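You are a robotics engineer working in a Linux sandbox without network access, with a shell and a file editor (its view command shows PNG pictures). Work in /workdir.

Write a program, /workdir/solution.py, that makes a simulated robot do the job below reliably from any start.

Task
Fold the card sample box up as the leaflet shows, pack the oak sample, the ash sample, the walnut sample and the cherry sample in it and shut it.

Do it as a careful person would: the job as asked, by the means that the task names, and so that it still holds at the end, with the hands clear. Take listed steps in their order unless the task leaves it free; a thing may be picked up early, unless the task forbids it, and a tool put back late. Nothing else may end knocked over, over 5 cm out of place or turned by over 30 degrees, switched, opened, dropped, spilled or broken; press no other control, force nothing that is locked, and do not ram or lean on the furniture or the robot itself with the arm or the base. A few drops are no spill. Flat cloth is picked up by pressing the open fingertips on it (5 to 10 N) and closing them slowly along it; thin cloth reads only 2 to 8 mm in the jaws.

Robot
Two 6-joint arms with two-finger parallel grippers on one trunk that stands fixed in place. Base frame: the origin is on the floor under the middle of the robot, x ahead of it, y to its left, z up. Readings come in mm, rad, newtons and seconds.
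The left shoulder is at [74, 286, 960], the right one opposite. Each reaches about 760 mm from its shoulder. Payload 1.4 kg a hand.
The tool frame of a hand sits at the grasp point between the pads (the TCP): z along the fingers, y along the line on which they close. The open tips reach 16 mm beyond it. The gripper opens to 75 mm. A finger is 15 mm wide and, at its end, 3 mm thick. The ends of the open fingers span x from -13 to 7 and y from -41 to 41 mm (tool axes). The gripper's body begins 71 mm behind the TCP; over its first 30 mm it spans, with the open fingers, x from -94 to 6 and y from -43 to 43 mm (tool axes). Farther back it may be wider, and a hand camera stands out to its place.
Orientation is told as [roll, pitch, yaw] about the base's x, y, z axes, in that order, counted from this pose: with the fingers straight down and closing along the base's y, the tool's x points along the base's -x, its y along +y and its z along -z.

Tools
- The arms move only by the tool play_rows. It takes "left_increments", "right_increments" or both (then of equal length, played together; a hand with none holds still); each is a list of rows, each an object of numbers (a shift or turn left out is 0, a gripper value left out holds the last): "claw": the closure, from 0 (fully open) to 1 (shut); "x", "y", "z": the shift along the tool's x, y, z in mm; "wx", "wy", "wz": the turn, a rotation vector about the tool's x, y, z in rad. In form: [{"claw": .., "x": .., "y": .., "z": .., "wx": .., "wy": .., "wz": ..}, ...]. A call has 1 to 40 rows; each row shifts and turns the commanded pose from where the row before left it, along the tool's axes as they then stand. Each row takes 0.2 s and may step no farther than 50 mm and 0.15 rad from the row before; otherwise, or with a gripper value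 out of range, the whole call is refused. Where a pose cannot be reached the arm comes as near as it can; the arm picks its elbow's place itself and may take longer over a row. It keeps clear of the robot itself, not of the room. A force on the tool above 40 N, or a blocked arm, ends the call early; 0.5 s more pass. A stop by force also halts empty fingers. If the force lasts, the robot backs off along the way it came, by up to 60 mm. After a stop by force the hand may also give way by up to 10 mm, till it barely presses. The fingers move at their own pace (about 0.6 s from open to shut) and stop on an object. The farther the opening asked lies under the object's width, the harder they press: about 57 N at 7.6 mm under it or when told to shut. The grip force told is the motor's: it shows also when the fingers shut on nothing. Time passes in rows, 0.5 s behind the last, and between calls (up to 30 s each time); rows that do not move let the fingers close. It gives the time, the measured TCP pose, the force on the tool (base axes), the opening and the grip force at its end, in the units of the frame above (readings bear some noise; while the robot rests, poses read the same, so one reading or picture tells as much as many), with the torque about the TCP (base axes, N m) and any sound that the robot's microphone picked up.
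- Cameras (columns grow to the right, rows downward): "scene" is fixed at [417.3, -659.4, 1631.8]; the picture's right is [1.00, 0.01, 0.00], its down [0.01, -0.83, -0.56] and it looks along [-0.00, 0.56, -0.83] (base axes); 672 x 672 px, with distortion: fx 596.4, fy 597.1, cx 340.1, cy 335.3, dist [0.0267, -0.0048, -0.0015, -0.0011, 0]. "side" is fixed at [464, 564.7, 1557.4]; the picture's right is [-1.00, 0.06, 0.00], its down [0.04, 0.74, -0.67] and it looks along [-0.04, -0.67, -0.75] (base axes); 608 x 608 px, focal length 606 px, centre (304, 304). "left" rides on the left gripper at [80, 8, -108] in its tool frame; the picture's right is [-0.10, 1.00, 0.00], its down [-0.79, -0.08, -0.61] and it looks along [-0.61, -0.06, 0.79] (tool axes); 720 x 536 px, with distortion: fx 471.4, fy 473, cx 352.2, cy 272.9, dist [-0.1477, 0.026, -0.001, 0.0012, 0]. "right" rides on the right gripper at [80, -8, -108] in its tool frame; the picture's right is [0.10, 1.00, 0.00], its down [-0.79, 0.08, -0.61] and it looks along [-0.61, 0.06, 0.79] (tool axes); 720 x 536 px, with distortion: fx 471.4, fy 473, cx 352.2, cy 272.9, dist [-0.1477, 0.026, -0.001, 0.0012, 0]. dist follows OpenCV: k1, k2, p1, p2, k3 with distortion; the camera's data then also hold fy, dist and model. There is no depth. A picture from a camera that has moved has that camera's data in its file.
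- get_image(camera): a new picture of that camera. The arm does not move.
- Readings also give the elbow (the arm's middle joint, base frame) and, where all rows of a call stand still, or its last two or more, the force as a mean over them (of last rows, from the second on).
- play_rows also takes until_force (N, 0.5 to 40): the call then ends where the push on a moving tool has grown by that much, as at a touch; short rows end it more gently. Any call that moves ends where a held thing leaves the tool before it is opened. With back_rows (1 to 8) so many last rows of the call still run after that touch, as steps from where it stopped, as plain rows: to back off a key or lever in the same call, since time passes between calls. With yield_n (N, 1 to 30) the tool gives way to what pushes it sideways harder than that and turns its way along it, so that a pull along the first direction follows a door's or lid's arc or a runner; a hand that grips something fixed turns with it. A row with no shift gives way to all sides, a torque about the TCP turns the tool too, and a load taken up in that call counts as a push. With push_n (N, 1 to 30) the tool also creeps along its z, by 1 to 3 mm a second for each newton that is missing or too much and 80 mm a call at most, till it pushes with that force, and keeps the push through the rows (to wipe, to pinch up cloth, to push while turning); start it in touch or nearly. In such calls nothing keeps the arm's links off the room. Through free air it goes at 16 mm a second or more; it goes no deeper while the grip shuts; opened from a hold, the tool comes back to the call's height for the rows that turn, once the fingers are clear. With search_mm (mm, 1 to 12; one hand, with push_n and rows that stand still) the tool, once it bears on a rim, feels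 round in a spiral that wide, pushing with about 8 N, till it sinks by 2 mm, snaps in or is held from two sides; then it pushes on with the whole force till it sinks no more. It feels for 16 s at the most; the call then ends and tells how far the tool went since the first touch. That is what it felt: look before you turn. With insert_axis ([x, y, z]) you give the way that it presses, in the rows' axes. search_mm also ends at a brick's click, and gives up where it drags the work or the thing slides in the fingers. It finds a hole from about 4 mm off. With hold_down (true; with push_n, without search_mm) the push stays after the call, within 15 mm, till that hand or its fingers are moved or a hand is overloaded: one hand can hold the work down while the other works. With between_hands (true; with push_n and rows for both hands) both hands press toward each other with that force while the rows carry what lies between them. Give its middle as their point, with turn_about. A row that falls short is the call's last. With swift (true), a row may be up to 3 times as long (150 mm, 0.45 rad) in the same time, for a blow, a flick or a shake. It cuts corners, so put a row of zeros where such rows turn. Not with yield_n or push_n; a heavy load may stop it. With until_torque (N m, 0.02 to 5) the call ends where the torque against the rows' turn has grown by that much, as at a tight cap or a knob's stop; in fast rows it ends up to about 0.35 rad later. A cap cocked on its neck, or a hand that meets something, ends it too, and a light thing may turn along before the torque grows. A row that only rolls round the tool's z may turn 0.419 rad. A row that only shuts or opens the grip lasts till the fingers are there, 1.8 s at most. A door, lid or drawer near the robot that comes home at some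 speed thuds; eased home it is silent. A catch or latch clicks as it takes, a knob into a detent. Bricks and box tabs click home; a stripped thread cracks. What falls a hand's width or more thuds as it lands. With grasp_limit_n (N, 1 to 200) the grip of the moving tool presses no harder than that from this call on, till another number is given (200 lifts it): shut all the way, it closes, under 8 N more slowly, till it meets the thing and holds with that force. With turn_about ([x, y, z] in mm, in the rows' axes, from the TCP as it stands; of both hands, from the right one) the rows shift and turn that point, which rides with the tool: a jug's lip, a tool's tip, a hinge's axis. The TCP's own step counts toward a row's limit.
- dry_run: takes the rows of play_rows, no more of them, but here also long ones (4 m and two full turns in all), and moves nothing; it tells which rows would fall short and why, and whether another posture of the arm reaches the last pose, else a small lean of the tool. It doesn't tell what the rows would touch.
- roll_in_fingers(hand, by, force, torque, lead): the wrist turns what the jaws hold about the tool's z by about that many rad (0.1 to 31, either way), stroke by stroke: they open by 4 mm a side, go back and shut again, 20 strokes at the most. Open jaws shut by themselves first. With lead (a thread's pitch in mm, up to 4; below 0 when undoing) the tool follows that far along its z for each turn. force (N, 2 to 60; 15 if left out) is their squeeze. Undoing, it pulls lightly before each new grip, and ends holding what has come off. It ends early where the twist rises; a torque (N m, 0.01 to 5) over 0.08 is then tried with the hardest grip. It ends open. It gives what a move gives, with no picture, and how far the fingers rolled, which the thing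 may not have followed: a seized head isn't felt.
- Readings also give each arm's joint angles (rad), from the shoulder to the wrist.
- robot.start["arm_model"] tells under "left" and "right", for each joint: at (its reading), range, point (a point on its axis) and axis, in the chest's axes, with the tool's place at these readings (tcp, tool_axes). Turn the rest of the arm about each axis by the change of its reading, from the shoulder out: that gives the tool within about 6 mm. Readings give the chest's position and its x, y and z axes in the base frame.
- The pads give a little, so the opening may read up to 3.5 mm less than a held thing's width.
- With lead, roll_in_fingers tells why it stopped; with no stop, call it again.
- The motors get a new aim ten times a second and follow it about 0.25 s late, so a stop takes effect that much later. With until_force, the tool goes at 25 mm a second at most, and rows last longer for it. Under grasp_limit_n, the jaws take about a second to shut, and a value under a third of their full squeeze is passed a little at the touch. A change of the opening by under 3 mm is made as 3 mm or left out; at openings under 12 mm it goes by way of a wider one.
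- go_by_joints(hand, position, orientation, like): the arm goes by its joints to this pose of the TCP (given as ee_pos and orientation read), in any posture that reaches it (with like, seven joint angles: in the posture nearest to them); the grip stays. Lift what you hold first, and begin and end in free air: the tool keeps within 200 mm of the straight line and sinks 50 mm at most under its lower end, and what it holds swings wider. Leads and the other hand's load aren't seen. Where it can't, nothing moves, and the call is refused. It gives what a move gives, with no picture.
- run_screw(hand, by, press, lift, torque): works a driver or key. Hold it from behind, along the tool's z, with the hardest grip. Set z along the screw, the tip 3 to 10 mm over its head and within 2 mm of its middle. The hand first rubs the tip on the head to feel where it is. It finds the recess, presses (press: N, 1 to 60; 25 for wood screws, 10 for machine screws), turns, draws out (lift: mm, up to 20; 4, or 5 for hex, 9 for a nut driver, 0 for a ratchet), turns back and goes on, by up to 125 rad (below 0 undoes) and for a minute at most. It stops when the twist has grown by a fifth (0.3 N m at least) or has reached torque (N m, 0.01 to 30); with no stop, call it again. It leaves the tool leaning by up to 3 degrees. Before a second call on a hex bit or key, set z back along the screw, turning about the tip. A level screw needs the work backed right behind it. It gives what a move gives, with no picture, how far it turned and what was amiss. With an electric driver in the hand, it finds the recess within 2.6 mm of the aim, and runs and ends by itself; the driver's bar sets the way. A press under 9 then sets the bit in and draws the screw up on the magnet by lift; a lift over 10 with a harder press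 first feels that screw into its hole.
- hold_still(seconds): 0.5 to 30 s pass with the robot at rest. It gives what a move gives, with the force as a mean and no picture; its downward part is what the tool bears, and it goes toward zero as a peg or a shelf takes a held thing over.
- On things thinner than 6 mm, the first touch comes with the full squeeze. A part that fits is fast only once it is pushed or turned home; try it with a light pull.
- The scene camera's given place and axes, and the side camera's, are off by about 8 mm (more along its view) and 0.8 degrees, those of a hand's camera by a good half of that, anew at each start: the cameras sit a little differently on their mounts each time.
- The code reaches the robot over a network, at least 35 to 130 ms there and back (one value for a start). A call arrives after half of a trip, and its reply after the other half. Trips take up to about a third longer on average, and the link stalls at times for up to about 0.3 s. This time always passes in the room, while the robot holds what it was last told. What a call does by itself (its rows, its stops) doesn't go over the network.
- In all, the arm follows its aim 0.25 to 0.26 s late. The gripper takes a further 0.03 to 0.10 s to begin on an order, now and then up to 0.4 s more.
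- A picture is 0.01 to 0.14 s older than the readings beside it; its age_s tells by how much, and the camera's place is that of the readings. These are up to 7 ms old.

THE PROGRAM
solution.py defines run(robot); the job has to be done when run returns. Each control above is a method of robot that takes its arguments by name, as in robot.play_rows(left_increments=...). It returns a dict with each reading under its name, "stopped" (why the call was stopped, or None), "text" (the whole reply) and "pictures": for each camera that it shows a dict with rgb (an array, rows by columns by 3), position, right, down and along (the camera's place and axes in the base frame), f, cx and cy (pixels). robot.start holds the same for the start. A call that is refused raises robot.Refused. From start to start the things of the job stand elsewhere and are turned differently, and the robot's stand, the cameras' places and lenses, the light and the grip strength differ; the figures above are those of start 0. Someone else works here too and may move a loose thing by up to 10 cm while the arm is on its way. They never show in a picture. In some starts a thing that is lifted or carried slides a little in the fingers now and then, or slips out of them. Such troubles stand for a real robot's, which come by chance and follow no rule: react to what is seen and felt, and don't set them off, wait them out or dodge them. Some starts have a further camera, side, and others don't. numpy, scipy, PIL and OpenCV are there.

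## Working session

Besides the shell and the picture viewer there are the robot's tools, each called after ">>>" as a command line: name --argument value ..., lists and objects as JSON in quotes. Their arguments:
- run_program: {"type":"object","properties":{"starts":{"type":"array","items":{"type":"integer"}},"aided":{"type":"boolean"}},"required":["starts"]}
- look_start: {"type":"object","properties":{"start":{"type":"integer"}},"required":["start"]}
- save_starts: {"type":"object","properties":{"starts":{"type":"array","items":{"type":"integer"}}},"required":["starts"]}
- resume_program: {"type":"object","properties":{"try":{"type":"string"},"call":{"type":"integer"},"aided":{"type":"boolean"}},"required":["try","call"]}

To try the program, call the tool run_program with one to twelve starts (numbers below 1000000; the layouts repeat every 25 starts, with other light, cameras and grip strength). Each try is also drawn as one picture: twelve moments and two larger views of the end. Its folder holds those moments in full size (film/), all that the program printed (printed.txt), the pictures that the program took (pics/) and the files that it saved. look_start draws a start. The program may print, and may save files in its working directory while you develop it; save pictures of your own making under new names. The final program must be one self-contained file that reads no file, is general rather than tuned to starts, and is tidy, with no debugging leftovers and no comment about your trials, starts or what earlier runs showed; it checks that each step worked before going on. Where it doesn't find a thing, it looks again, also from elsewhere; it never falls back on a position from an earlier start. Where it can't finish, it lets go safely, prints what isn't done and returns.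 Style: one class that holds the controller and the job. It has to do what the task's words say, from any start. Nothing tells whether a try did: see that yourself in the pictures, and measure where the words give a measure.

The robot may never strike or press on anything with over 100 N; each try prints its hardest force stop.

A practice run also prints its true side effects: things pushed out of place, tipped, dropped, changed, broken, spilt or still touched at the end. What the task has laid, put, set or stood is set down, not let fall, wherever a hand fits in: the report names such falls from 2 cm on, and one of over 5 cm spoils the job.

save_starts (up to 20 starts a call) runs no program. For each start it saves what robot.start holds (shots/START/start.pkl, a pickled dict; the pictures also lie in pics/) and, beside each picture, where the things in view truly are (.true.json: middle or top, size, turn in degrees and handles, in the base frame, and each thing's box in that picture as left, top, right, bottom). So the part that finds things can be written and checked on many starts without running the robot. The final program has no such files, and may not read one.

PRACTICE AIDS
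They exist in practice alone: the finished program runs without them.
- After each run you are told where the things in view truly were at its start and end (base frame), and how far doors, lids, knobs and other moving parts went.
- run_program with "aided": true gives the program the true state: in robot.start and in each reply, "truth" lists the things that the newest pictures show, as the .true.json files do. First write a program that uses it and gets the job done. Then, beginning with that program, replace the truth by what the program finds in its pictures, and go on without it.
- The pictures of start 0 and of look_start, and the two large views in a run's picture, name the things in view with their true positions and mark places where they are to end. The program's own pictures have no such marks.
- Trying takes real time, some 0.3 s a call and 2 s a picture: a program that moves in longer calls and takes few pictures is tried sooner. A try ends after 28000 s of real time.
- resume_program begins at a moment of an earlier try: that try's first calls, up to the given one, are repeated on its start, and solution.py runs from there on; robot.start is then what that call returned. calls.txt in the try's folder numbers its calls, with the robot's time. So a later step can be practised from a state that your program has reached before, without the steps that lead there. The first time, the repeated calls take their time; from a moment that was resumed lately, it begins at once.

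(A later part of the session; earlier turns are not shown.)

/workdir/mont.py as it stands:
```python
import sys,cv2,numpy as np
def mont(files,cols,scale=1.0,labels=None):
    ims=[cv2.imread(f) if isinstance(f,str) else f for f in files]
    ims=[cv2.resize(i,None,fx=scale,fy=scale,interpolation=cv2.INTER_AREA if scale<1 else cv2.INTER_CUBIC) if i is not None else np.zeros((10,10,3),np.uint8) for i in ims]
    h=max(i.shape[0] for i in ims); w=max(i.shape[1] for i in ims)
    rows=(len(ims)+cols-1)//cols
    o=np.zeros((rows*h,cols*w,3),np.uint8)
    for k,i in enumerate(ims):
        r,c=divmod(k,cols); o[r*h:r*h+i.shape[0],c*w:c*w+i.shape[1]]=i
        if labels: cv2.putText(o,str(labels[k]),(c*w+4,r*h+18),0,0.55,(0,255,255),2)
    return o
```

```bash
cd /workdir && cat lib.py model.py last.py && ls runs
```

```text
import numpy as np, cv2, pickle
from scipy.spatial.transform import Rotation as Rot
from scipy.ndimage import map_coordinates
np.set_printoptions(precision=1,suppress=True,linewidth=160)
R0=np.diag([-1.,1,-1])
def rv(v): return cv2.Rodrigues(np.asarray(v,float))[0]
def lg(R): return Rot.from_matrix(R).as_rotvec()
def TF(R=np.eye(3),p=(0,0,0)):
    T=np.eye(4);T[:3,:3]=R;T[:3,3]=p;return T
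def inv(T): return TF(T[:3,:3].T,-T[:3,:3].T@T[:3,3])
def ap(T,P): return np.asarray(P,float)@T[:3,:3].T+T[:3,3]
def unit(v): v=np.asarray(v,float); return v/np.linalg.norm(v)
def ortho(R): u,_,vt=np.linalg.svd(R); return u@vt
def rpy2R(o): return Rot.from_euler('xyz',o).as_matrix()@R0
def R2rpy(R): return Rot.from_matrix(R@R0).as_euler('xyz')
def lerp(A,B,t): return TF(A[:3,:3]@rv(t*lg(A[:3,:3].T@B[:3,:3])),A[:3,3]*(1-t)+B[:3,3]*t)
def about(p,a,q):
    R=rv(np.asarray(a,float)*q); return TF(R,p-R@p)
J6=[0,1,3,4,5,6]
class Kin:
    def __init__(s,start,h):
        m=start['arm_model'][h]; C=TF(ortho(np.array(start['chest axes']).T),start['chest position'])
        s.at=np.array(m['at'])[J6]; s.rng=np.array(m['range'])[J6]
        s.pt=ap(C,np.array(m['point'])[J6]); s.ax=np.array([unit(C[:3,:3]@m['axis'][j]) for j in J6])
        s.T0=C@TF(ortho(np.array(m['tool_axes']).T),m['tcp'])
    def chain(s,q):
        T=np.eye(4);P=[];A=[]
        for j in range(6):
            P.append(ap(T,s.pt[j]));A.append(T[:3,:3]@s.ax[j]); T=T@about(s.pt[j],s.ax[j],q[j]-s.at[j])
        return T@s.T0,np.array(P),np.array(A)
    def fk(s,q): return s.chain(q)[0]
    def jac(s,q):
        T,P,A=s.chain(q); return T,np.r_[np.cross(A,T[:3,3]-P).T,A.T]
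    def ik(s,G,q=None,n=60):
        q=np.array(s.at if q is None else q); W=np.array([1,1,1,200,200,200.])
        for k in range(n):
            T,J=s.jac(q); e=np.r_[G[:3,3]-T[:3,3],lg(G[:3,:3]@T[:3,:3].T)]*W
            if np.linalg.norm(e)<.05: break
            J=J*W[:,None]; d=np.linalg.solve(J.T@J+25*np.eye(6),J.T@e); d*=min(1,.3/abs(d).max())
            q=np.clip(q+d,s.rng[:,0],s.rng[:,1])
        return q,np.linalg.norm(e)
def camT(p): return TF(ortho(np.array([p['right'],p['down'],p['along']]).T),p['position'])
def proj(p,C,P):
    q=(np.asarray(P,float)-C[:3,3])@C[:3,:3]; z=np.maximum(q[...,2],1)
    x=q[...,0]/z; y=q[...,1]/z; k=p.get('dist')
    if k is not None:
        k1,k2,p1,p2,k3=k; r2=np.minimum(x*x+y*y,2); f=1+k1*r2+k2*r2*r2+k3*r2**3
        x,y=x*f+2*p1*x*y+p2*(r2+2*x*x), y*f+p1*(r2+2*y*y)+2*p2*x*y
    return np.stack([p['f']*x+p['cx'],p.get('fy',p['f'])*y+p['cy']],-1)
def tool(p,z=(0,0,-1),x=(-1,0,0)):
    z=unit(z); x=np.asarray(x,float); x=unit(x-z*(x@z)); return TF(np.c_[x,np.cross(z,x),z],p)
class Dev:
    def __init__(s,robot):
        s.r=robot; s.st=robot.start; s.log=[]; s.last=robot.start
        if 'arm_model' not in s.st: s.st=dict(pickle.load(open('/workdir/shots/0/start.pkl','rb')),**s.st)
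        s.kin={h:Kin(s.st,h) for h in('left','right')}
        s.cmd={h:s.meas(h) for h in s.kin}; s.T={}
    def meas(s,h): return TF(rpy2R(s.last[h+'_orientation']),s.last[h+'_ee_pos'])
    def q(s,h): return np.array(s.last[h+'_joint angles'])[J6]
    def note(s,r):
        if 'left_ee_pos' in r: s.last=r
        for t in r.get('truth',[]): s.T[t['name'].replace('card sample box','').strip()]=t
        s.log.append({k:v for k,v in r.items() if k!='text'}); return r
    def pic(s,c): return s.note(s.r.get_image(camera=c))['pictures'][c]
    def goto(s,h,G):
        s.note(s.r.go_by_joints(hand=h,position=list(G[:3,3]),orientation=list(R2rpy(G[:3,:3])))); s.cmd[h]=G.copy()
    def play(s,ways,step=25,turn=.12,**kw):
        n=max(len(w) for w in ways.values()); rows={h:[] for h in ways}
        for k in range(n):
            G={};m=1
            for h,w in ways.items():
                g=w[min(k,len(w)-1)]; g=g if isinstance(g,tuple) else (g,None)
                G[h]=(s.cmd[h] if g[0] is None else g[0],g[1]); D=inv(s.cmd[h])@G[h][0]
                m=max(m,int(np.ceil(max(np.linalg.norm(D[:3,3])/step,np.linalg.norm(lg(D[:3,:3]))/turn))))
            for h in ways:
                A=s.cmd[h]
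                for i in range(m):
                    B=lerp(A,G[h][0],(i+1)/m); D=inv(s.cmd[h])@B; s.cmd[h]=B
                    row=dict(zip(['x','y','z','wx','wy','wz'],map(float,np.round(np.r_[D[:3,3],lg(D[:3,:3])],6))))
                    if G[h][1] is not None: row['claw']=float(G[h][1])
                    rows[h].append(row)
        N=len(next(iter(rows.values())))
        for a in range(0,N,40):
            r=s.note(s.r.play_rows(**{h+'_increments':v[a:a+40] for h,v in rows.items()},**kw))
            if r['stopped']:
                print('STOPPED',r['stopped'])
                for h in ways: s.cmd[h]=s.meas(h)
                break
            short=[k+': '+v for k,v in r.items() if 'out of reach' in k]
            if short: print('SHORT',short); s.save(); raise RuntimeError('short')
        return r
    def save(s,n='log.pkl'): pickle.dump((s.st,s.log),open(n,'wb'))
    def box(s):
        b=s.T['']; a=np.radians(b['yaw']); return TF(rv([0,0,a]),[b['centre'][0],b['centre'][1],740])
def grav(K,q):
    T,P,A=K.chain(q); cs=[(P[1]+P[2])/2,(P[2]+P[3])/2,(P[3]+P[4])/2,P[4],ap(T,[-40,0,-100])]; m=[1.2,.9,.45,.4,.7]
    return np.array([sum(m[k]*np.cross(cs[k]-P[j],[0,0,-9.81e-3])@A[j] for k in range(max(j-1,0),5)) for j in range(6)])
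def trueT(K,x,q): return TF(rv(x[27:30]),x[24:27])@K.fk(q+x[:6]+x[12:18]*grav(K,q))
class Exp(Dev):
    def __init__(s,robot,start=1):
        super().__init__(robot); s.note(robot.start); X=pickle.load(open('/workdir/v/calx.pkl','rb')); s.X={h:X[start,h] for h in s.kin}
        s.seed={h:s.q(h) for h in s.kin}
    def true(s,h): return trueT(s.kin[h],s.X[h],s.q(h))@inv(s.kin[h].fk(s.q(h)))@s.meas(h)
    def tip(s,h): return ap(inv(s.B),ap(s.true(h),[0,0,16]))
    def c(s,h,G):
        K=s.kin[h]; q=s.seed[h]; C=G
        for k in range(3):
            q,e=K.ik(C,q); C=G@inv(trueT(K,s.X[h],q))@K.fk(q)
        if e>1: print('UNREACH',h,G[:3,3],e,q)
        else: s.seed[h]=q
        return C
    def P(s,h,p,z=(0,0,-1),x=(-1,0,0),at=(0,0,16)): return s.c(h,s.B@tool(p,z,x)@TF(p=-np.array(at,float)))
    def state(s,tag='',hs=('left','right')):
        ab=lambda n:''.join(w[0] for w in n.split())+('f' if n.endswith('flap') else '')
        r=s.log[-1]; T={t['name'].replace('card sample box','').strip():t for t in r.get('truth',[])}
        b=T.get('',s.T['']); 
        o=' '.join('%s=%.0f'%(ab(n),t['now']) for n,t in sorted(T.items()) if abs(t.get('now',0))>.7)
        print(tag,'|',' '.join('%s %s F%s'%(h[0],s.tip(h),np.round(s.last[h+'_ft_force']).astype(int)) for h in hs),'| box',np.array(b['centre']).astype(int),int(b['yaw']),b['tilt'],o,s.last.get('sound',''))
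from lib import *
from scipy.spatial import ConvexHull
# box: name -> (parent, pivot(u,v), axis, polygon)
def _mir(P): return [(-u,v) for u,v in P]
def _sym(P): return P+_mir(P)[::-1]
PAN={'base':(None,None,None,_sym([(91.6,-76.6),(91.6,76.6)]))}
for s,n in((1,'r'),(-1,'l')):
    m=(lambda P:P) if s>0 else _mir
    PAN[n+'s']=('base',(91.6*s,0),(0,-s,0),m([(91.6,-73.2),(139.4,-73.2),(139.4,73.2),(91.6,73.2)]))
    PAN[n+'fe']=(n+'s',(0,-73.2),(-1,0,0),m([(94.8,-73.2),(94.8,-133.1),(128,-133.1),(137.6,-112.5),(137.6,-73.2)]))
    PAN[n+'be']=(n+'s',(0,73.2),(1,0,0),m([(94.8,73.2),(137.6,73.2),(137.6,108.5),(128.3,129),(94.8,129)]))
PAN['fw']=('base',(0,-76.6),(-1,0,0),_sym([(91.5,-124.5),(91.5,-76.6)]))
PAN['wt']=('fw',(0,-124.5),(-1,0,0),_sym([(88.6,-131.4),(88.6,-124.5)]))
PAN['iw']=('wt',(0,-131.4),(-1,0,0),_sym([(85.7,-177.4),(88.6,-131.4)]))
PAN['bw']=('base',(0,76.6),(1,0,0),_sym([(91.5,76.6),(91.5,124.5)]))
PAN['l']=('bw',(0,124.5),(1,0,0),_sym([(87,124.5),(87,267.6)]))
PAN['lff']=('l',(0,267.6),(1,0,0),_sym([(82.5,267.6),(70.3,308.3)]))
for s,n in((1,'r'),(-1,'l')):
    m=(lambda P:P) if s>0 else _mir
    PAN[n+'lw']=('l',(87*s,0),(0,-s,0),m([(87,130),(101,135.6),(112,148),(120,161.5),(127,176),(127,246),(87,262)]))
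def frames(ang):
    F={}
    for n,(par,pv,ax,poly) in PAN.items():
        F[n]=np.eye(4) if par is None else F[par]@about(np.array([*pv,1.5]),ax,np.radians(ang.get(n,0)))
    return F
def panels(B,ang):
    return {n:ap(B@F,[(u,v,z) for z in(0,3) for u,v in PAN[n][3]]) for n,F in frames(ang).items()}
def finger(gap):
    out=[]
    for s in(1,-1):
        lv=[(16,-5,0,2.5),(-10,-29,.6,7),(-34,-52,1.8,16.5),(-47,-70,2.5,22),(-53,-94,3,24),(-68,-94,3,24)]
        for a,b in zip(lv,lv[1:]):
            out.append(np.array([(x,s*(gap/2+y),z) for z,x0,y0,y1 in(a,b) for x in(x0,6.5) for y in(y0,y1)]))
    return out
def boxpts(a,b): return np.array([(x,y,z) for x in(a[0],b[0]) for y in(a[1],b[1]) for z in(a[2],b[2])],float)
def cyl(a,b,r,n=10):
    a=np.array(a,float);b=np.array(b,float);d=unit(b-a);e=unit(np.cross(d,[.3,.5,.81]));f=np.cross(d,e)
    return np.array([p+r*(np.cos(t)*e+np.sin(t)*f) for p in(a,b) for t in np.arange(n)*2*np.pi/n])
def hand(h,gap):
    y=8 if h=='left' else -8
    return finger(gap)+[boxpts((-94,-43,-88),(6,43,-68)),cyl((-44,0,-88),(-44,0,-190),29),boxpts((-85,-15,-115),(-60,15,-88)),cyl((-20,0,-118),(85,y,-118),5),ap(TF(rv([0,-.657,0]),[89,y,-120]),boxpts((-12,-12,-12),(12,12,12)))]
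def arm(K,q,h,gap):
    T,P,A=K.chain(q); out=[ap(T,p) for p in hand(h,gap)]
    o=A[4]*np.sign(A[4]@(P[4]-ap(T,[-44,0,-167])))
    d=unit(P[3]-P[2]); n=np.cross(A[2],d); n*=np.sign(n@(np.cross(A[2],unit(P[3]-P[2])))) ; up=np.cross(d,A[2]) if h=='left' or 1 else None
    f=rv(A[2]*np.arctan2(60,245))@d; e=P[2]+.45*(P[3]-245*f-P[2])
    out+=[cyl(P[4]-o*5,P[4]+o*63,31),cyl(P[4]+o*12,P[4]+o*12+(P[3]-P[4]+o*40.5),24),cyl(P[3]-A[3]*36,P[3]+A[3]*36,33),cyl(e,P[3],32),np.r_[cyl(P[2]-A[2]*42,P[2]+A[2]*42,36),cyl(e+f*20-A[2]*42,e+f*20+A[2]*42,30)],cyl(P[1],P[2],33)]
    return out
def gjk(A,B):
    """distance between two convex hulls (0 if they overlap)"""
    from scipy.optimize import nnls
    D=(A[:,None]-B[None]).reshape(-1,3); w,_=nnls(np.r_[D.T,np.full((1,len(D)),1e3)],np.array([0,0,0,1e3])); return np.linalg.norm(D.T@w/w.sum())
def dist(As,Bs,cap=60):
    best=(cap,None,None); cb=[(b.mean(0),np.linalg.norm(b-b.mean(0),axis=1).max()) for b in Bs]
    for i,a in enumerate(As):
        c=a.mean(0); r=np.linalg.norm(a-c,axis=1).max()
        for j,b in enumerate(Bs):
            if np.linalg.norm(c-cb[j][0])-r-cb[j][1]<best[0]:
                x=gjk(a,b)
                if x<best[0]: best=(x,i,j)
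    return best
def draw(groups,eye,at,size=500,scale=1.1,up=(0,0,1),label=''):
    d=unit(np.array(at,float)-eye); r=unit(np.cross(d,up)); dn=np.cross(d,r); R=np.array([r,dn,d])
    im=np.full((size,size,3),235,np.uint8); zb=np.full((size,size),1e9)
    for hulls,col in groups:
        for H in hulls:
            Q=(H-at)@R.T*scale+[size/2,size/2,0]; ch=ConvexHull(Q)
            for s,e in zip(ch.simplices,ch.equations):
                if e[2]>-1e-3: continue
                t=Q[s]; x0,y0=np.maximum(t[:,:2].min(0).astype(int),0); x1,y1=np.minimum(t[:,:2].max(0).astype(int)+2,size)
                if x1<=x0 or y1<=y0: continue
                m=np.zeros((y1-y0,x1-x0),np.uint8); cv2.fillConvexPoly(m,np.round((t[:,:2]-[x0,y0])*8).astype(np.int32),1,shift=3)
                Y,X=np.mgrid[y0:y1,x0:x1]; z=np.clip(-(e[0]*X+e[1]*Y+e[3])/e[2],t[:,2].min(),t[:,2].max()); m=(m>0)&(z<zb[y0:y1,x0:x1])
                zb[y0:y1,x0:x1][m]=z[m]; im[y0:y1,x0:x1][m]=np.array(col)*(.35+.65*abs(e[:3]@unit([.35,.5,.8])))
    cv2.putText(im,label,(4,16),0,.5,(0,0,0),1); return im
ST=pickle.load(open('/workdir/shots/1/start.pkl','rb')); KIN={h:Kin(ST,h) for h in('left','right')}
def solve(h,G):
    best=None
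    for q0 in [KIN[h].at,[.4,.9,1.2,1,1.57,0],[.4,.7,2,0,1,-1],[.4,.7,2,0,2,1]]:
        q,e=KIN[h].ik(G,q0)
        if best is None or e<best[1]: best=(q,e)
        if e<.1: break
    return best
def scene(B,ang,hands,label='',views=None,size=440,scale=1.0):
    """hands: {h:(G true pose in world, gap)}"""
    A={};o=label
    for h,(G,gap) in hands.items():
        q,e=solve(h,G); A[h]=arm(KIN[h],q,h,gap); m=np.minimum(q-KIN[h].rng[:,0],KIN[h].rng[:,1]-q)
        o+=' | %s e%.0f lim j%d %.2f low %.0f'%(h[0],e,m.argmin()+1,m.min(),min(a[:,2].min() for a in A[h][1:5]+A[h][6:])-740)
    if len(A)==2: o+=' | arms %.0f (%s,%s)'%dist(A['left'],A['right'],99)
    Pn=panels(B,ang)
    for h in A:
        o+=' | '+h[0]+':'+','.join('%s%.0f'%(n,x) for n,p in Pn.items() for x in [dist(A[h][:15],[p],8)[0]] if x<8)
    print(o)
    if views:
        g=[(list(Pn.values()),(100,170,215))]+[(A[h],(200,120,100) if h=='left' else (110,190,110)) for h in A]
        at=B[:3,3]+[0,0,70]
        return [draw(g,at+np.array(v,float),at,size,scale,label=label) for v in views]
    return []
import glob,os,sys
from mont import *
def lastrun(): return sorted(glob.glob('/workdir/runs/*'),key=os.path.getmtime)[-1]
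if __name__=='__main__':
    cam=sys.argv[1]; cols=int(sys.argv[2]); sc=float(sys.argv[3])
    f=[x for x in sorted(glob.glob(lastrun()+'/pics/*.png')) if any(c in os.path.basename(x) for c in cam.split(',')) and not os.path.basename(x).startswith('000')]
    if len(sys.argv)>4: f=eval('f['+sys.argv[4]+']')
    cv2.imwrite('/workdir/v/a.png',mont(f,cols,sc,[os.path.basename(x)[:-4] for x in f]))
003_start0
004_start1
004_start12
005_start1
006_start1
007_start1
008_start1
009_start1
010_start1
011_start1
012_start1
013_start1
014_start12
015_start1
015_start12
016_start12
017_start12
018_start12
019_start12
020_start12
021_start12
022_start12
023_start12
024_start12
025_start12
026_start12
027_start12
```

```bash
cd /workdir && ls start0/pics runs/027_start12 runs/027_start12/* | head -60; cat shots/12/pics/000_scene.true.json | head -c 6000
```

```text
runs/027_start12/calls.txt
runs/027_start12/film.png
runs/027_start12/log.pkl
runs/027_start12/printed.txt
runs/027_start12/solution.py

runs/027_start12:
calls.txt
film
film.png
log.pkl
printed.txt
solution.py

runs/027_start12/film:
00_141s.png
01_151s.png
02_160s.png
03_160s.png
04_174s.png
05_200s.png
06_211s.png
07_224s.png
08_244s.png
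09_244s.png
10_277s.png
11_277s.png

start0/pics:
000_left.json
000_left.png
000_right.json
000_right.png
000_scene.json
000_scene.png
000_side.json
000_side.png
{"time_s": 0.0, "things": [{"name": "card sample box", "centre": [445.0, -132.0, 741.0], "size": [183.0, 153.0, 3.0], "yaw": 14.0, "tilt": 0, "foot_top_z": [740.0, 743.0], "box": [261, 358, 411, 493]}, {"name": "oak sample", "centre": [467.0, -399.0, 748.0], "size": [44.0, 58.0, 17.0], "yaw": -169.0, "tilt": 0, "foot_top_z": [740.0, 757.0], "box": [142, 477, 196, 527]}, {"name": "card sample box inside", "top": [445.0, -130.0, 743.0], "size": [156.0, 116.0], "yaw": 14.0}, {"name": "ash sample", "centre": [367.0, -400.0, 748.0], "size": [44.0, 58.0, 17.0], "yaw": 130.0, "tilt": 0, "foot_top_z": [740.0, 757.0], "box": [125, 423, 176, 466]}, {"name": "walnut sample", "centre": [411.0, 349.0, 748.0], "size": [44.0, 58.0, 17.0], "yaw": 45.0, "tilt": 0, "foot_top_z": [740.0, 757.0], "box": [557, 284, 589, 320]}, {"name": "cherry sample", "centre": [485.0, 234.0, 748.0], "size": [44.0, 58.0, 17.0], "yaw": 20.0, "tilt": 0, "foot_top_z": [740.0, 757.0], "box": [522, 335, 566, 375]}, {"name": "card sample box left side", "centre": [333.0, -160.0, 741.0], "moves": "turns", "axis": [-0.25, 0.97, 0.0], "pivot": [356.0, -154.0, 741.0], "now": 0.0, "shut_open": [90.0, 0.0], "box": [245, 341, 334, 407]}, {"name": "card sample box left front ear", "centre": [358.0, -259.0, 741.0], "handles": [[373.0, -279.0, 741.0]], "moves": "turns", "axis": [-0.97, -0.25, 0.0], "pivot": [350.0, -231.0, 741.0], "now": -0.0, "shut_open": [90.0, 0.0], "box": [218, 388, 261, 428]}, {"name": "card sample box front wall", "centre": [470.0, -229.0, 741.0], "moves": "turns", "axis": [-0.97, -0.25, 0.0], "pivot": [464.0, -206.0, 741.0], "now": -0.0, "shut_open":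 [90.0, 0.0], "box": [234, 408, 334, 515]}, {"name": "card sample box left lid wing", "centre": [294.0, 36.0, 741.0], "handles": [[278.0, 43.0, 741.0]], "moves": "turns", "axis": [-0.25, 0.97, 0.0], "pivot": [312.0, 37.0, 741.0], "now": 0.0, "shut_open": [90.0, 0.0], "box": [360, 297, 417, 343]}, {"name": "card sample box left back ear", "centre": [308.0, -63.0, 741.0], "handles": [[313.0, -41.0, 741.0]], "moves": "turns", "axis": [0.97, 0.25, 0.0], "pivot": [314.0, -89.0, 741.0], "now": 0.0, "shut_open": [90.0, 0.0], "box": [317, 329, 358, 358]}, {"name": "card sample box wall top", "centre": [477.0, -256.0, 741.0], "moves": "turns", "axis": [-0.97, -0.25, 0.0], "pivot": [476.0, -252.0, 741.0], "now": -0.0, "shut_open": [90.0, 0.0], "box": [232, 427, 305, 515]}, {"name": "card sample box inner wall", "centre": [483.0, -282.0, 741.0], "handles": [[487.0, -297.0, 741.0]], "moves": "turns", "axis": [-0.97, -0.25, 0.0], "pivot": [477.0, -259.0, 741.0], "now": 0.0, "shut_open": [90.0, 0.0], "box": [208, 429, 302, 534]}, {"name": "card sample box lid", "centre": [397.0, 59.0, 741.0], "moves": "turns", "axis": [0.97, 0.25, 0.0], "pivot": [414.0, -11.0, 741.0], "now": 0.0, "shut_open": [90.0, 0.0], "box": [360, 304, 493, 413]}, {"name": "card sample box back wall", "centre": [420.0, -34.0, 741.0], "moves": "turns", "axis": [0.97, 0.25, 0.0], "pivot": [426.0, -57.0, 741.0], "now": -0.0, "shut_open": [90.0, 0.0], "box": [336, 343, 433, 433]}, {"name": "card sample box lid flap", "centre": [374.0, 147.0, 741.0], "handles": [[371.0, 159.0, 741.0]], "moves": "turns", "axis": [0.97, 0.25, 0.0], "pivot": [379.0, 128.0, 741.0], "now": 0.0, "shut_open": [90.0, 0.0], "box": [423, 298, 502, 364]}]}
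```

View /workdir/start0/pics/000_scene.png

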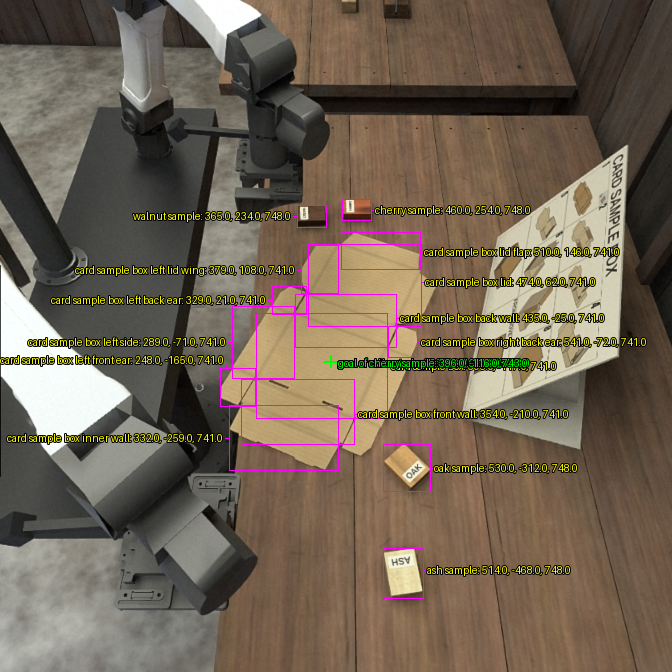

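```bash
cd /workdir && ls v pics; cat runs/027_start12/printed.txt | tail -40; cat runs/025_start12/calls.txt | head -70
```

```text
pics:

v:
a.png
avg.npy
b.png
cal.pkl
calx.pkl
phi 0 wait 0 | r e[-2,-2,-1] r[0,0,0] F[-3,-2,8] g2/48 | box [-2,1,1] 10 0 ls=90 
   M [-174.7  227.5  -37.8]
   free |  | box [5,1,2] 10 0 ls=51 
phi 0 wait 5 | r e[-2,0,-1] r[0,0,0] F[-4,0,8] g2/51 | box [-2,0,1] 10 0 ls=90 
   M [-121.2  174.3  -26.4]
   free |  | box [4,-2,2] 11 0 ls=52 
phi 0 wait 20 | r e[-1,-1,-1] r[0,0,0] F[-3,0,8] g2/49 | box [-1,1,1] 11 0 ls=90 
   M [-101.4  117.7  -15. ]
   free |  | box [7,1,2] 11 0 ls=52 
phi 10 wait 0 | r e[-1,0,0] r[0,0,0] F[-6,1,7] g2/42 | box [-1,-1,2] 11 0 ls=98 
   M [-156.1  320.5  -29.8]
   free |  | box [4,-3,2] 11 0 ls=54 
phi 20 wait 0 | r e[13,-2,0] r[-1,-3,0] F[-8,-1,8] g3/51 | box [13,0,1] 10 0 ls=104 
   M [-187.2  400.6  -17.9]
   free |  | box [12,0,2] 11 0 ls=57 
phi 30 wait 0 | r e[31,-1,6] r[0,-8,0] F[-8,-2,10] g3/51 | box [31,3,4] 10 2 ls=107 rs=2 
   M [-335.1  750.8  -38.3]
   free |  | box [13,0,2] 11 0 ls=59 
phi 30 wait 10 | r e[23,-1,1] r[0,-6,0] F[-3,0,8] g2/51 | box [24,2,1] 10 0 ls=112 rs=1 
   M [-188.6  461.4   -5.7]
   free |  | box [13,-1,1] 11 0 ls=66 
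later |  | box [13,-1,1] 11 0 ls=66 
1 1.1 s go_by_joints
2 2.1 s go_by_joints
3 2.1 s get_image
4 5.3 s play_rows
5 7.1 s play_rows
6 11.1 s play_rows
7 14.2 s play_rows
8 16.4 s play_rows
9 16.4 s get_image
10 21.6 s play_rows
11 24.4 s play_rows
12 26.0 s play_rows
13 27.1 s hold_still
14 31.9 s play_rows
15 35.8 s play_rows
16 37.5 s play_rows
17 39.1 s play_rows
18 40.2 s hold_still
19 44.6 s play_rows
20 48.4 s play_rows
21 53.5 s play_rows
22 55.4 s play_rows
23 55.5 s get_image
24 59.7 s play_rows
25 61.7 s play_rows
26 66.7 s play_rows
27 69.0 s play_rows
28 75.1 s play_rows
29 77.9 s play_rows
30 84.3 s play_rows
31 87.1 s play_rows
32 89.7 s hold_still
33 100.2 s hold_still
34 106.7 s play_rows
35 109.7 s play_rows
36 116.1 s play_rows
37 118.9 s play_rows
38 125.6 s play_rows
39 128.3 s play_rows
40 135.0 s play_rows
41 138.0 s play_rows
42 140.6 s hold_still
43 151.1 s hold_still
44 151.2 s get_image
```

```bash
cd /workdir && ls runs/003_start0/pics runs/004_start1/pics | head -60; ls runs/025_start12/film runs/025_start12/pics
```

```text
runs/003_start0/pics:
000_left.json
000_left.png
000_right.json
000_right.png
000_scene.json
000_scene.png
000_side.json
000_side.png
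029_scene.json
029_scene.png
030_side.json
030_side.png
031_left.json
031_left.png
032_right.json
032_right.png
035_scene.json
035_scene.png
036_side.json
036_side.png
037_left.json
037_left.png
038_right.json
038_right.png
040_scene.json
040_scene.png
041_side.json
041_side.png
042_left.json
042_left.png
043_right.json
043_right.png

runs/004_start1/pics:
000_left.json
000_left.png
000_right.json
000_right.png
000_scene.json
000_scene.png
000_side.json
000_side.png
003_scene.json
003_scene.png
007_left.json
007_left.png
012_left.json
012_left.png
016_left.json
016_left.png
021_left.json
021_left.png
023_left.json
023_left.png
025_left.json
025_left.png
030_left.json
030_left.png
035_left.json
runs/025_start12/film:
00_45s.png
01_53s.png
02_62s.png
03_67s.png
04_75s.png
05_90s.png
06_100s.png
07_116s.png
08_126s.png
09_135s.png
10_151s.png
11_151s.png

runs/025_start12/pics:
033_scene.json
033_scene.png
065_scene.json
065_scene.png
```

```bash
cd /workdir && python3 -c "
from mont import *
import glob
f=sorted(glob.glob('runs/003_start0/pics/0[34]*_left.png')+glob.glob('runs/003_start0/pics/0[34]*_right.png'))
cv2.imwrite('v/a.png',mont(f,3,.7,[x[-12:] for x in f]))
"; cat mont.py
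```

```text
import sys,cv2,numpy as np
def mont(files,cols,scale=1.0,labels=None):
    ims=[cv2.imread(f) if isinstance(f,str) else f for f in files]
    ims=[cv2.resize(i,None,fx=scale,fy=scale,interpolation=cv2.INTER_AREA if scale<1 else cv2.INTER_CUBIC) if i is not None else np.zeros((10,10,3),np.uint8) for i in ims]
    h=max(i.shape[0] for i in ims); w=max(i.shape[1] for i in ims)
    rows=(len(ims)+cols-1)//cols
    o=np.zeros((rows*h,cols*w,3),np.uint8)
    for k,i in enumerate(ims):
        r,c=divmod(k,cols); o[r*h:r*h+i.shape[0],c*w:c*w+i.shape[1]]=i
        if labels: cv2.putText(o,str(labels[k]),(c*w+4,r*h+18),0,0.55,(0,255,255),2)
    return o
```

View /workdir/v/a.png

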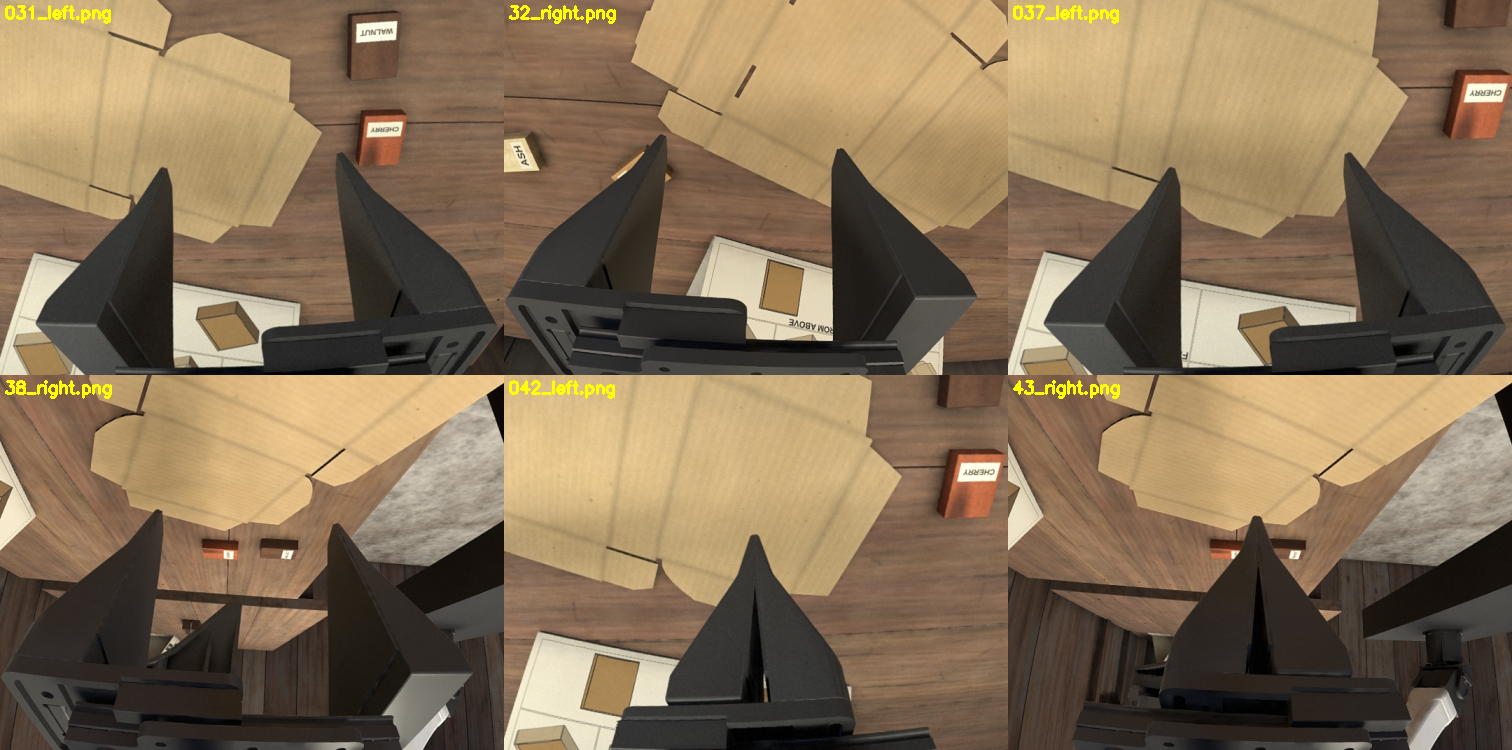

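```bash
cd /workdir && cat rect0.py | head -30; python3 -c "
from mont import *
import glob
f=['shots/%d/pics/000_scene.png'%i for i in range(25)]
cv2.imwrite('v/a.png',mont(f,7,.32,list(range(25))))
"
```

```text
from geo0 import *
from mont import *
acc=[];ref=None
S=3.0
X,Y=np.meshgrid(np.arange(-210,330,1/S),np.arange(-160,160,1/S))
def rect(i,cam):
    T=truth(i); c,a=boxframe(T)
    p=pickle.load(open(f'shots/{i}/start.pkl','rb'))['pictures'][cam]
    u=Y; v=X
    P=np.stack([c[0]+u*np.cos(a)-v*np.sin(a),c[1]+u*np.sin(a)+v*np.cos(a),np.full_like(u,743)],-1)
    uv=proj(p,P).astype(np.float32)
    return cv2.remap(p['rgb'][...,::-1],uv[...,0],uv[...,1],cv2.INTER_CUBIC)
ims=[rect(i,c) for i,c in [(12,'scene'),(14,'scene'),(0,'side'),(0,'scene')]]
cv2.imwrite('v/a.png',mont(ims,2,0.6))
```

View /workdir/v/a.png

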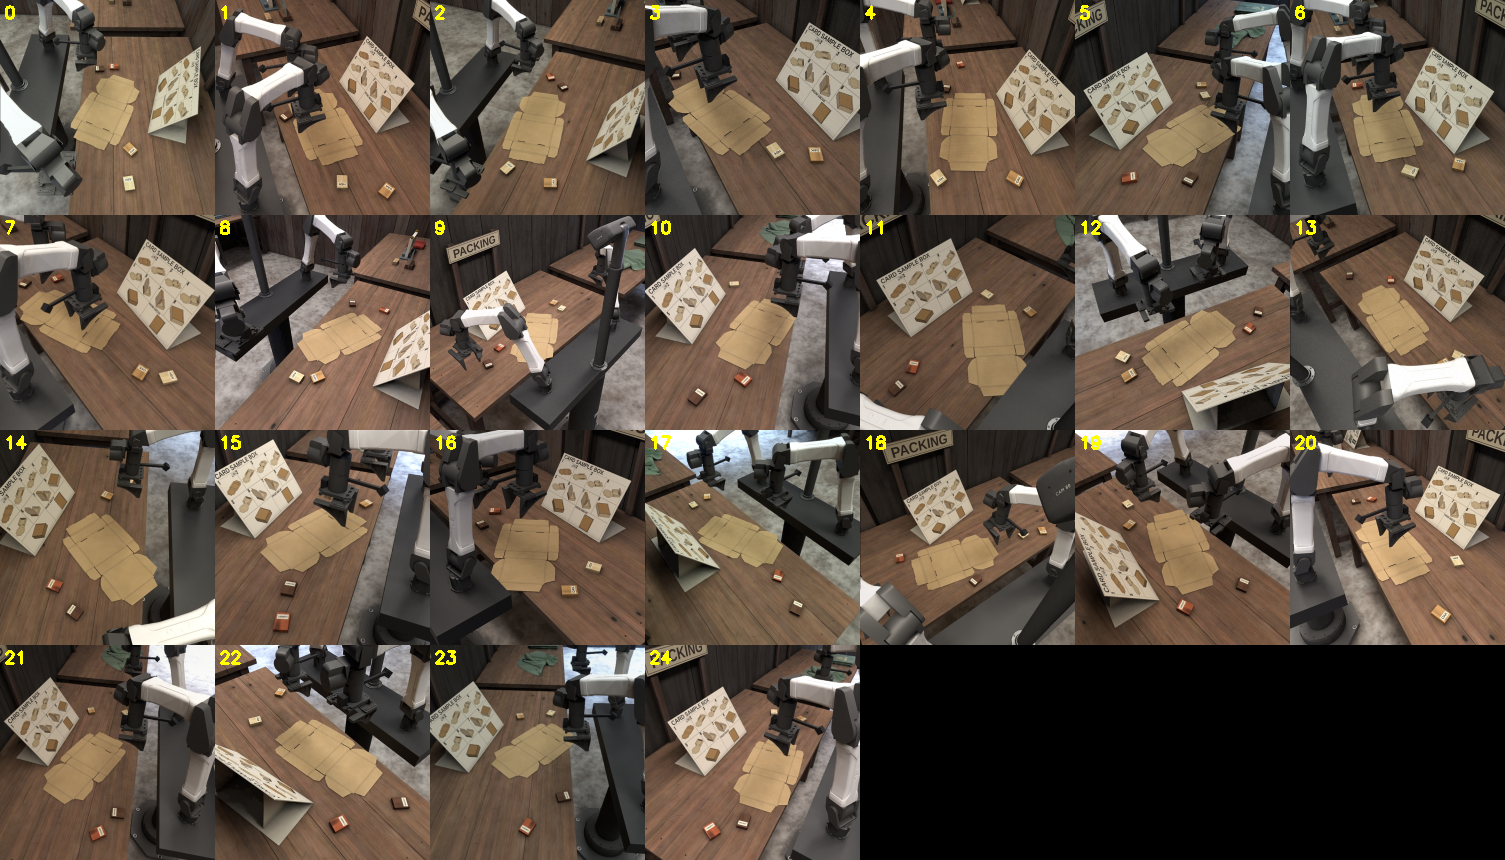

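```bash
cd /workdir && python3 -c "
import cv2
a=cv2.imread('shots/16/pics/000_scene.png')[110:340,380:672]
b=cv2.imread('shots/11/pics/000_scene.png')[70:360,40:360]
import numpy as np
from mont import *
cv2.imwrite('v/a.png',mont([a,b],2,2.6))
"
```

```text
(no output)
```

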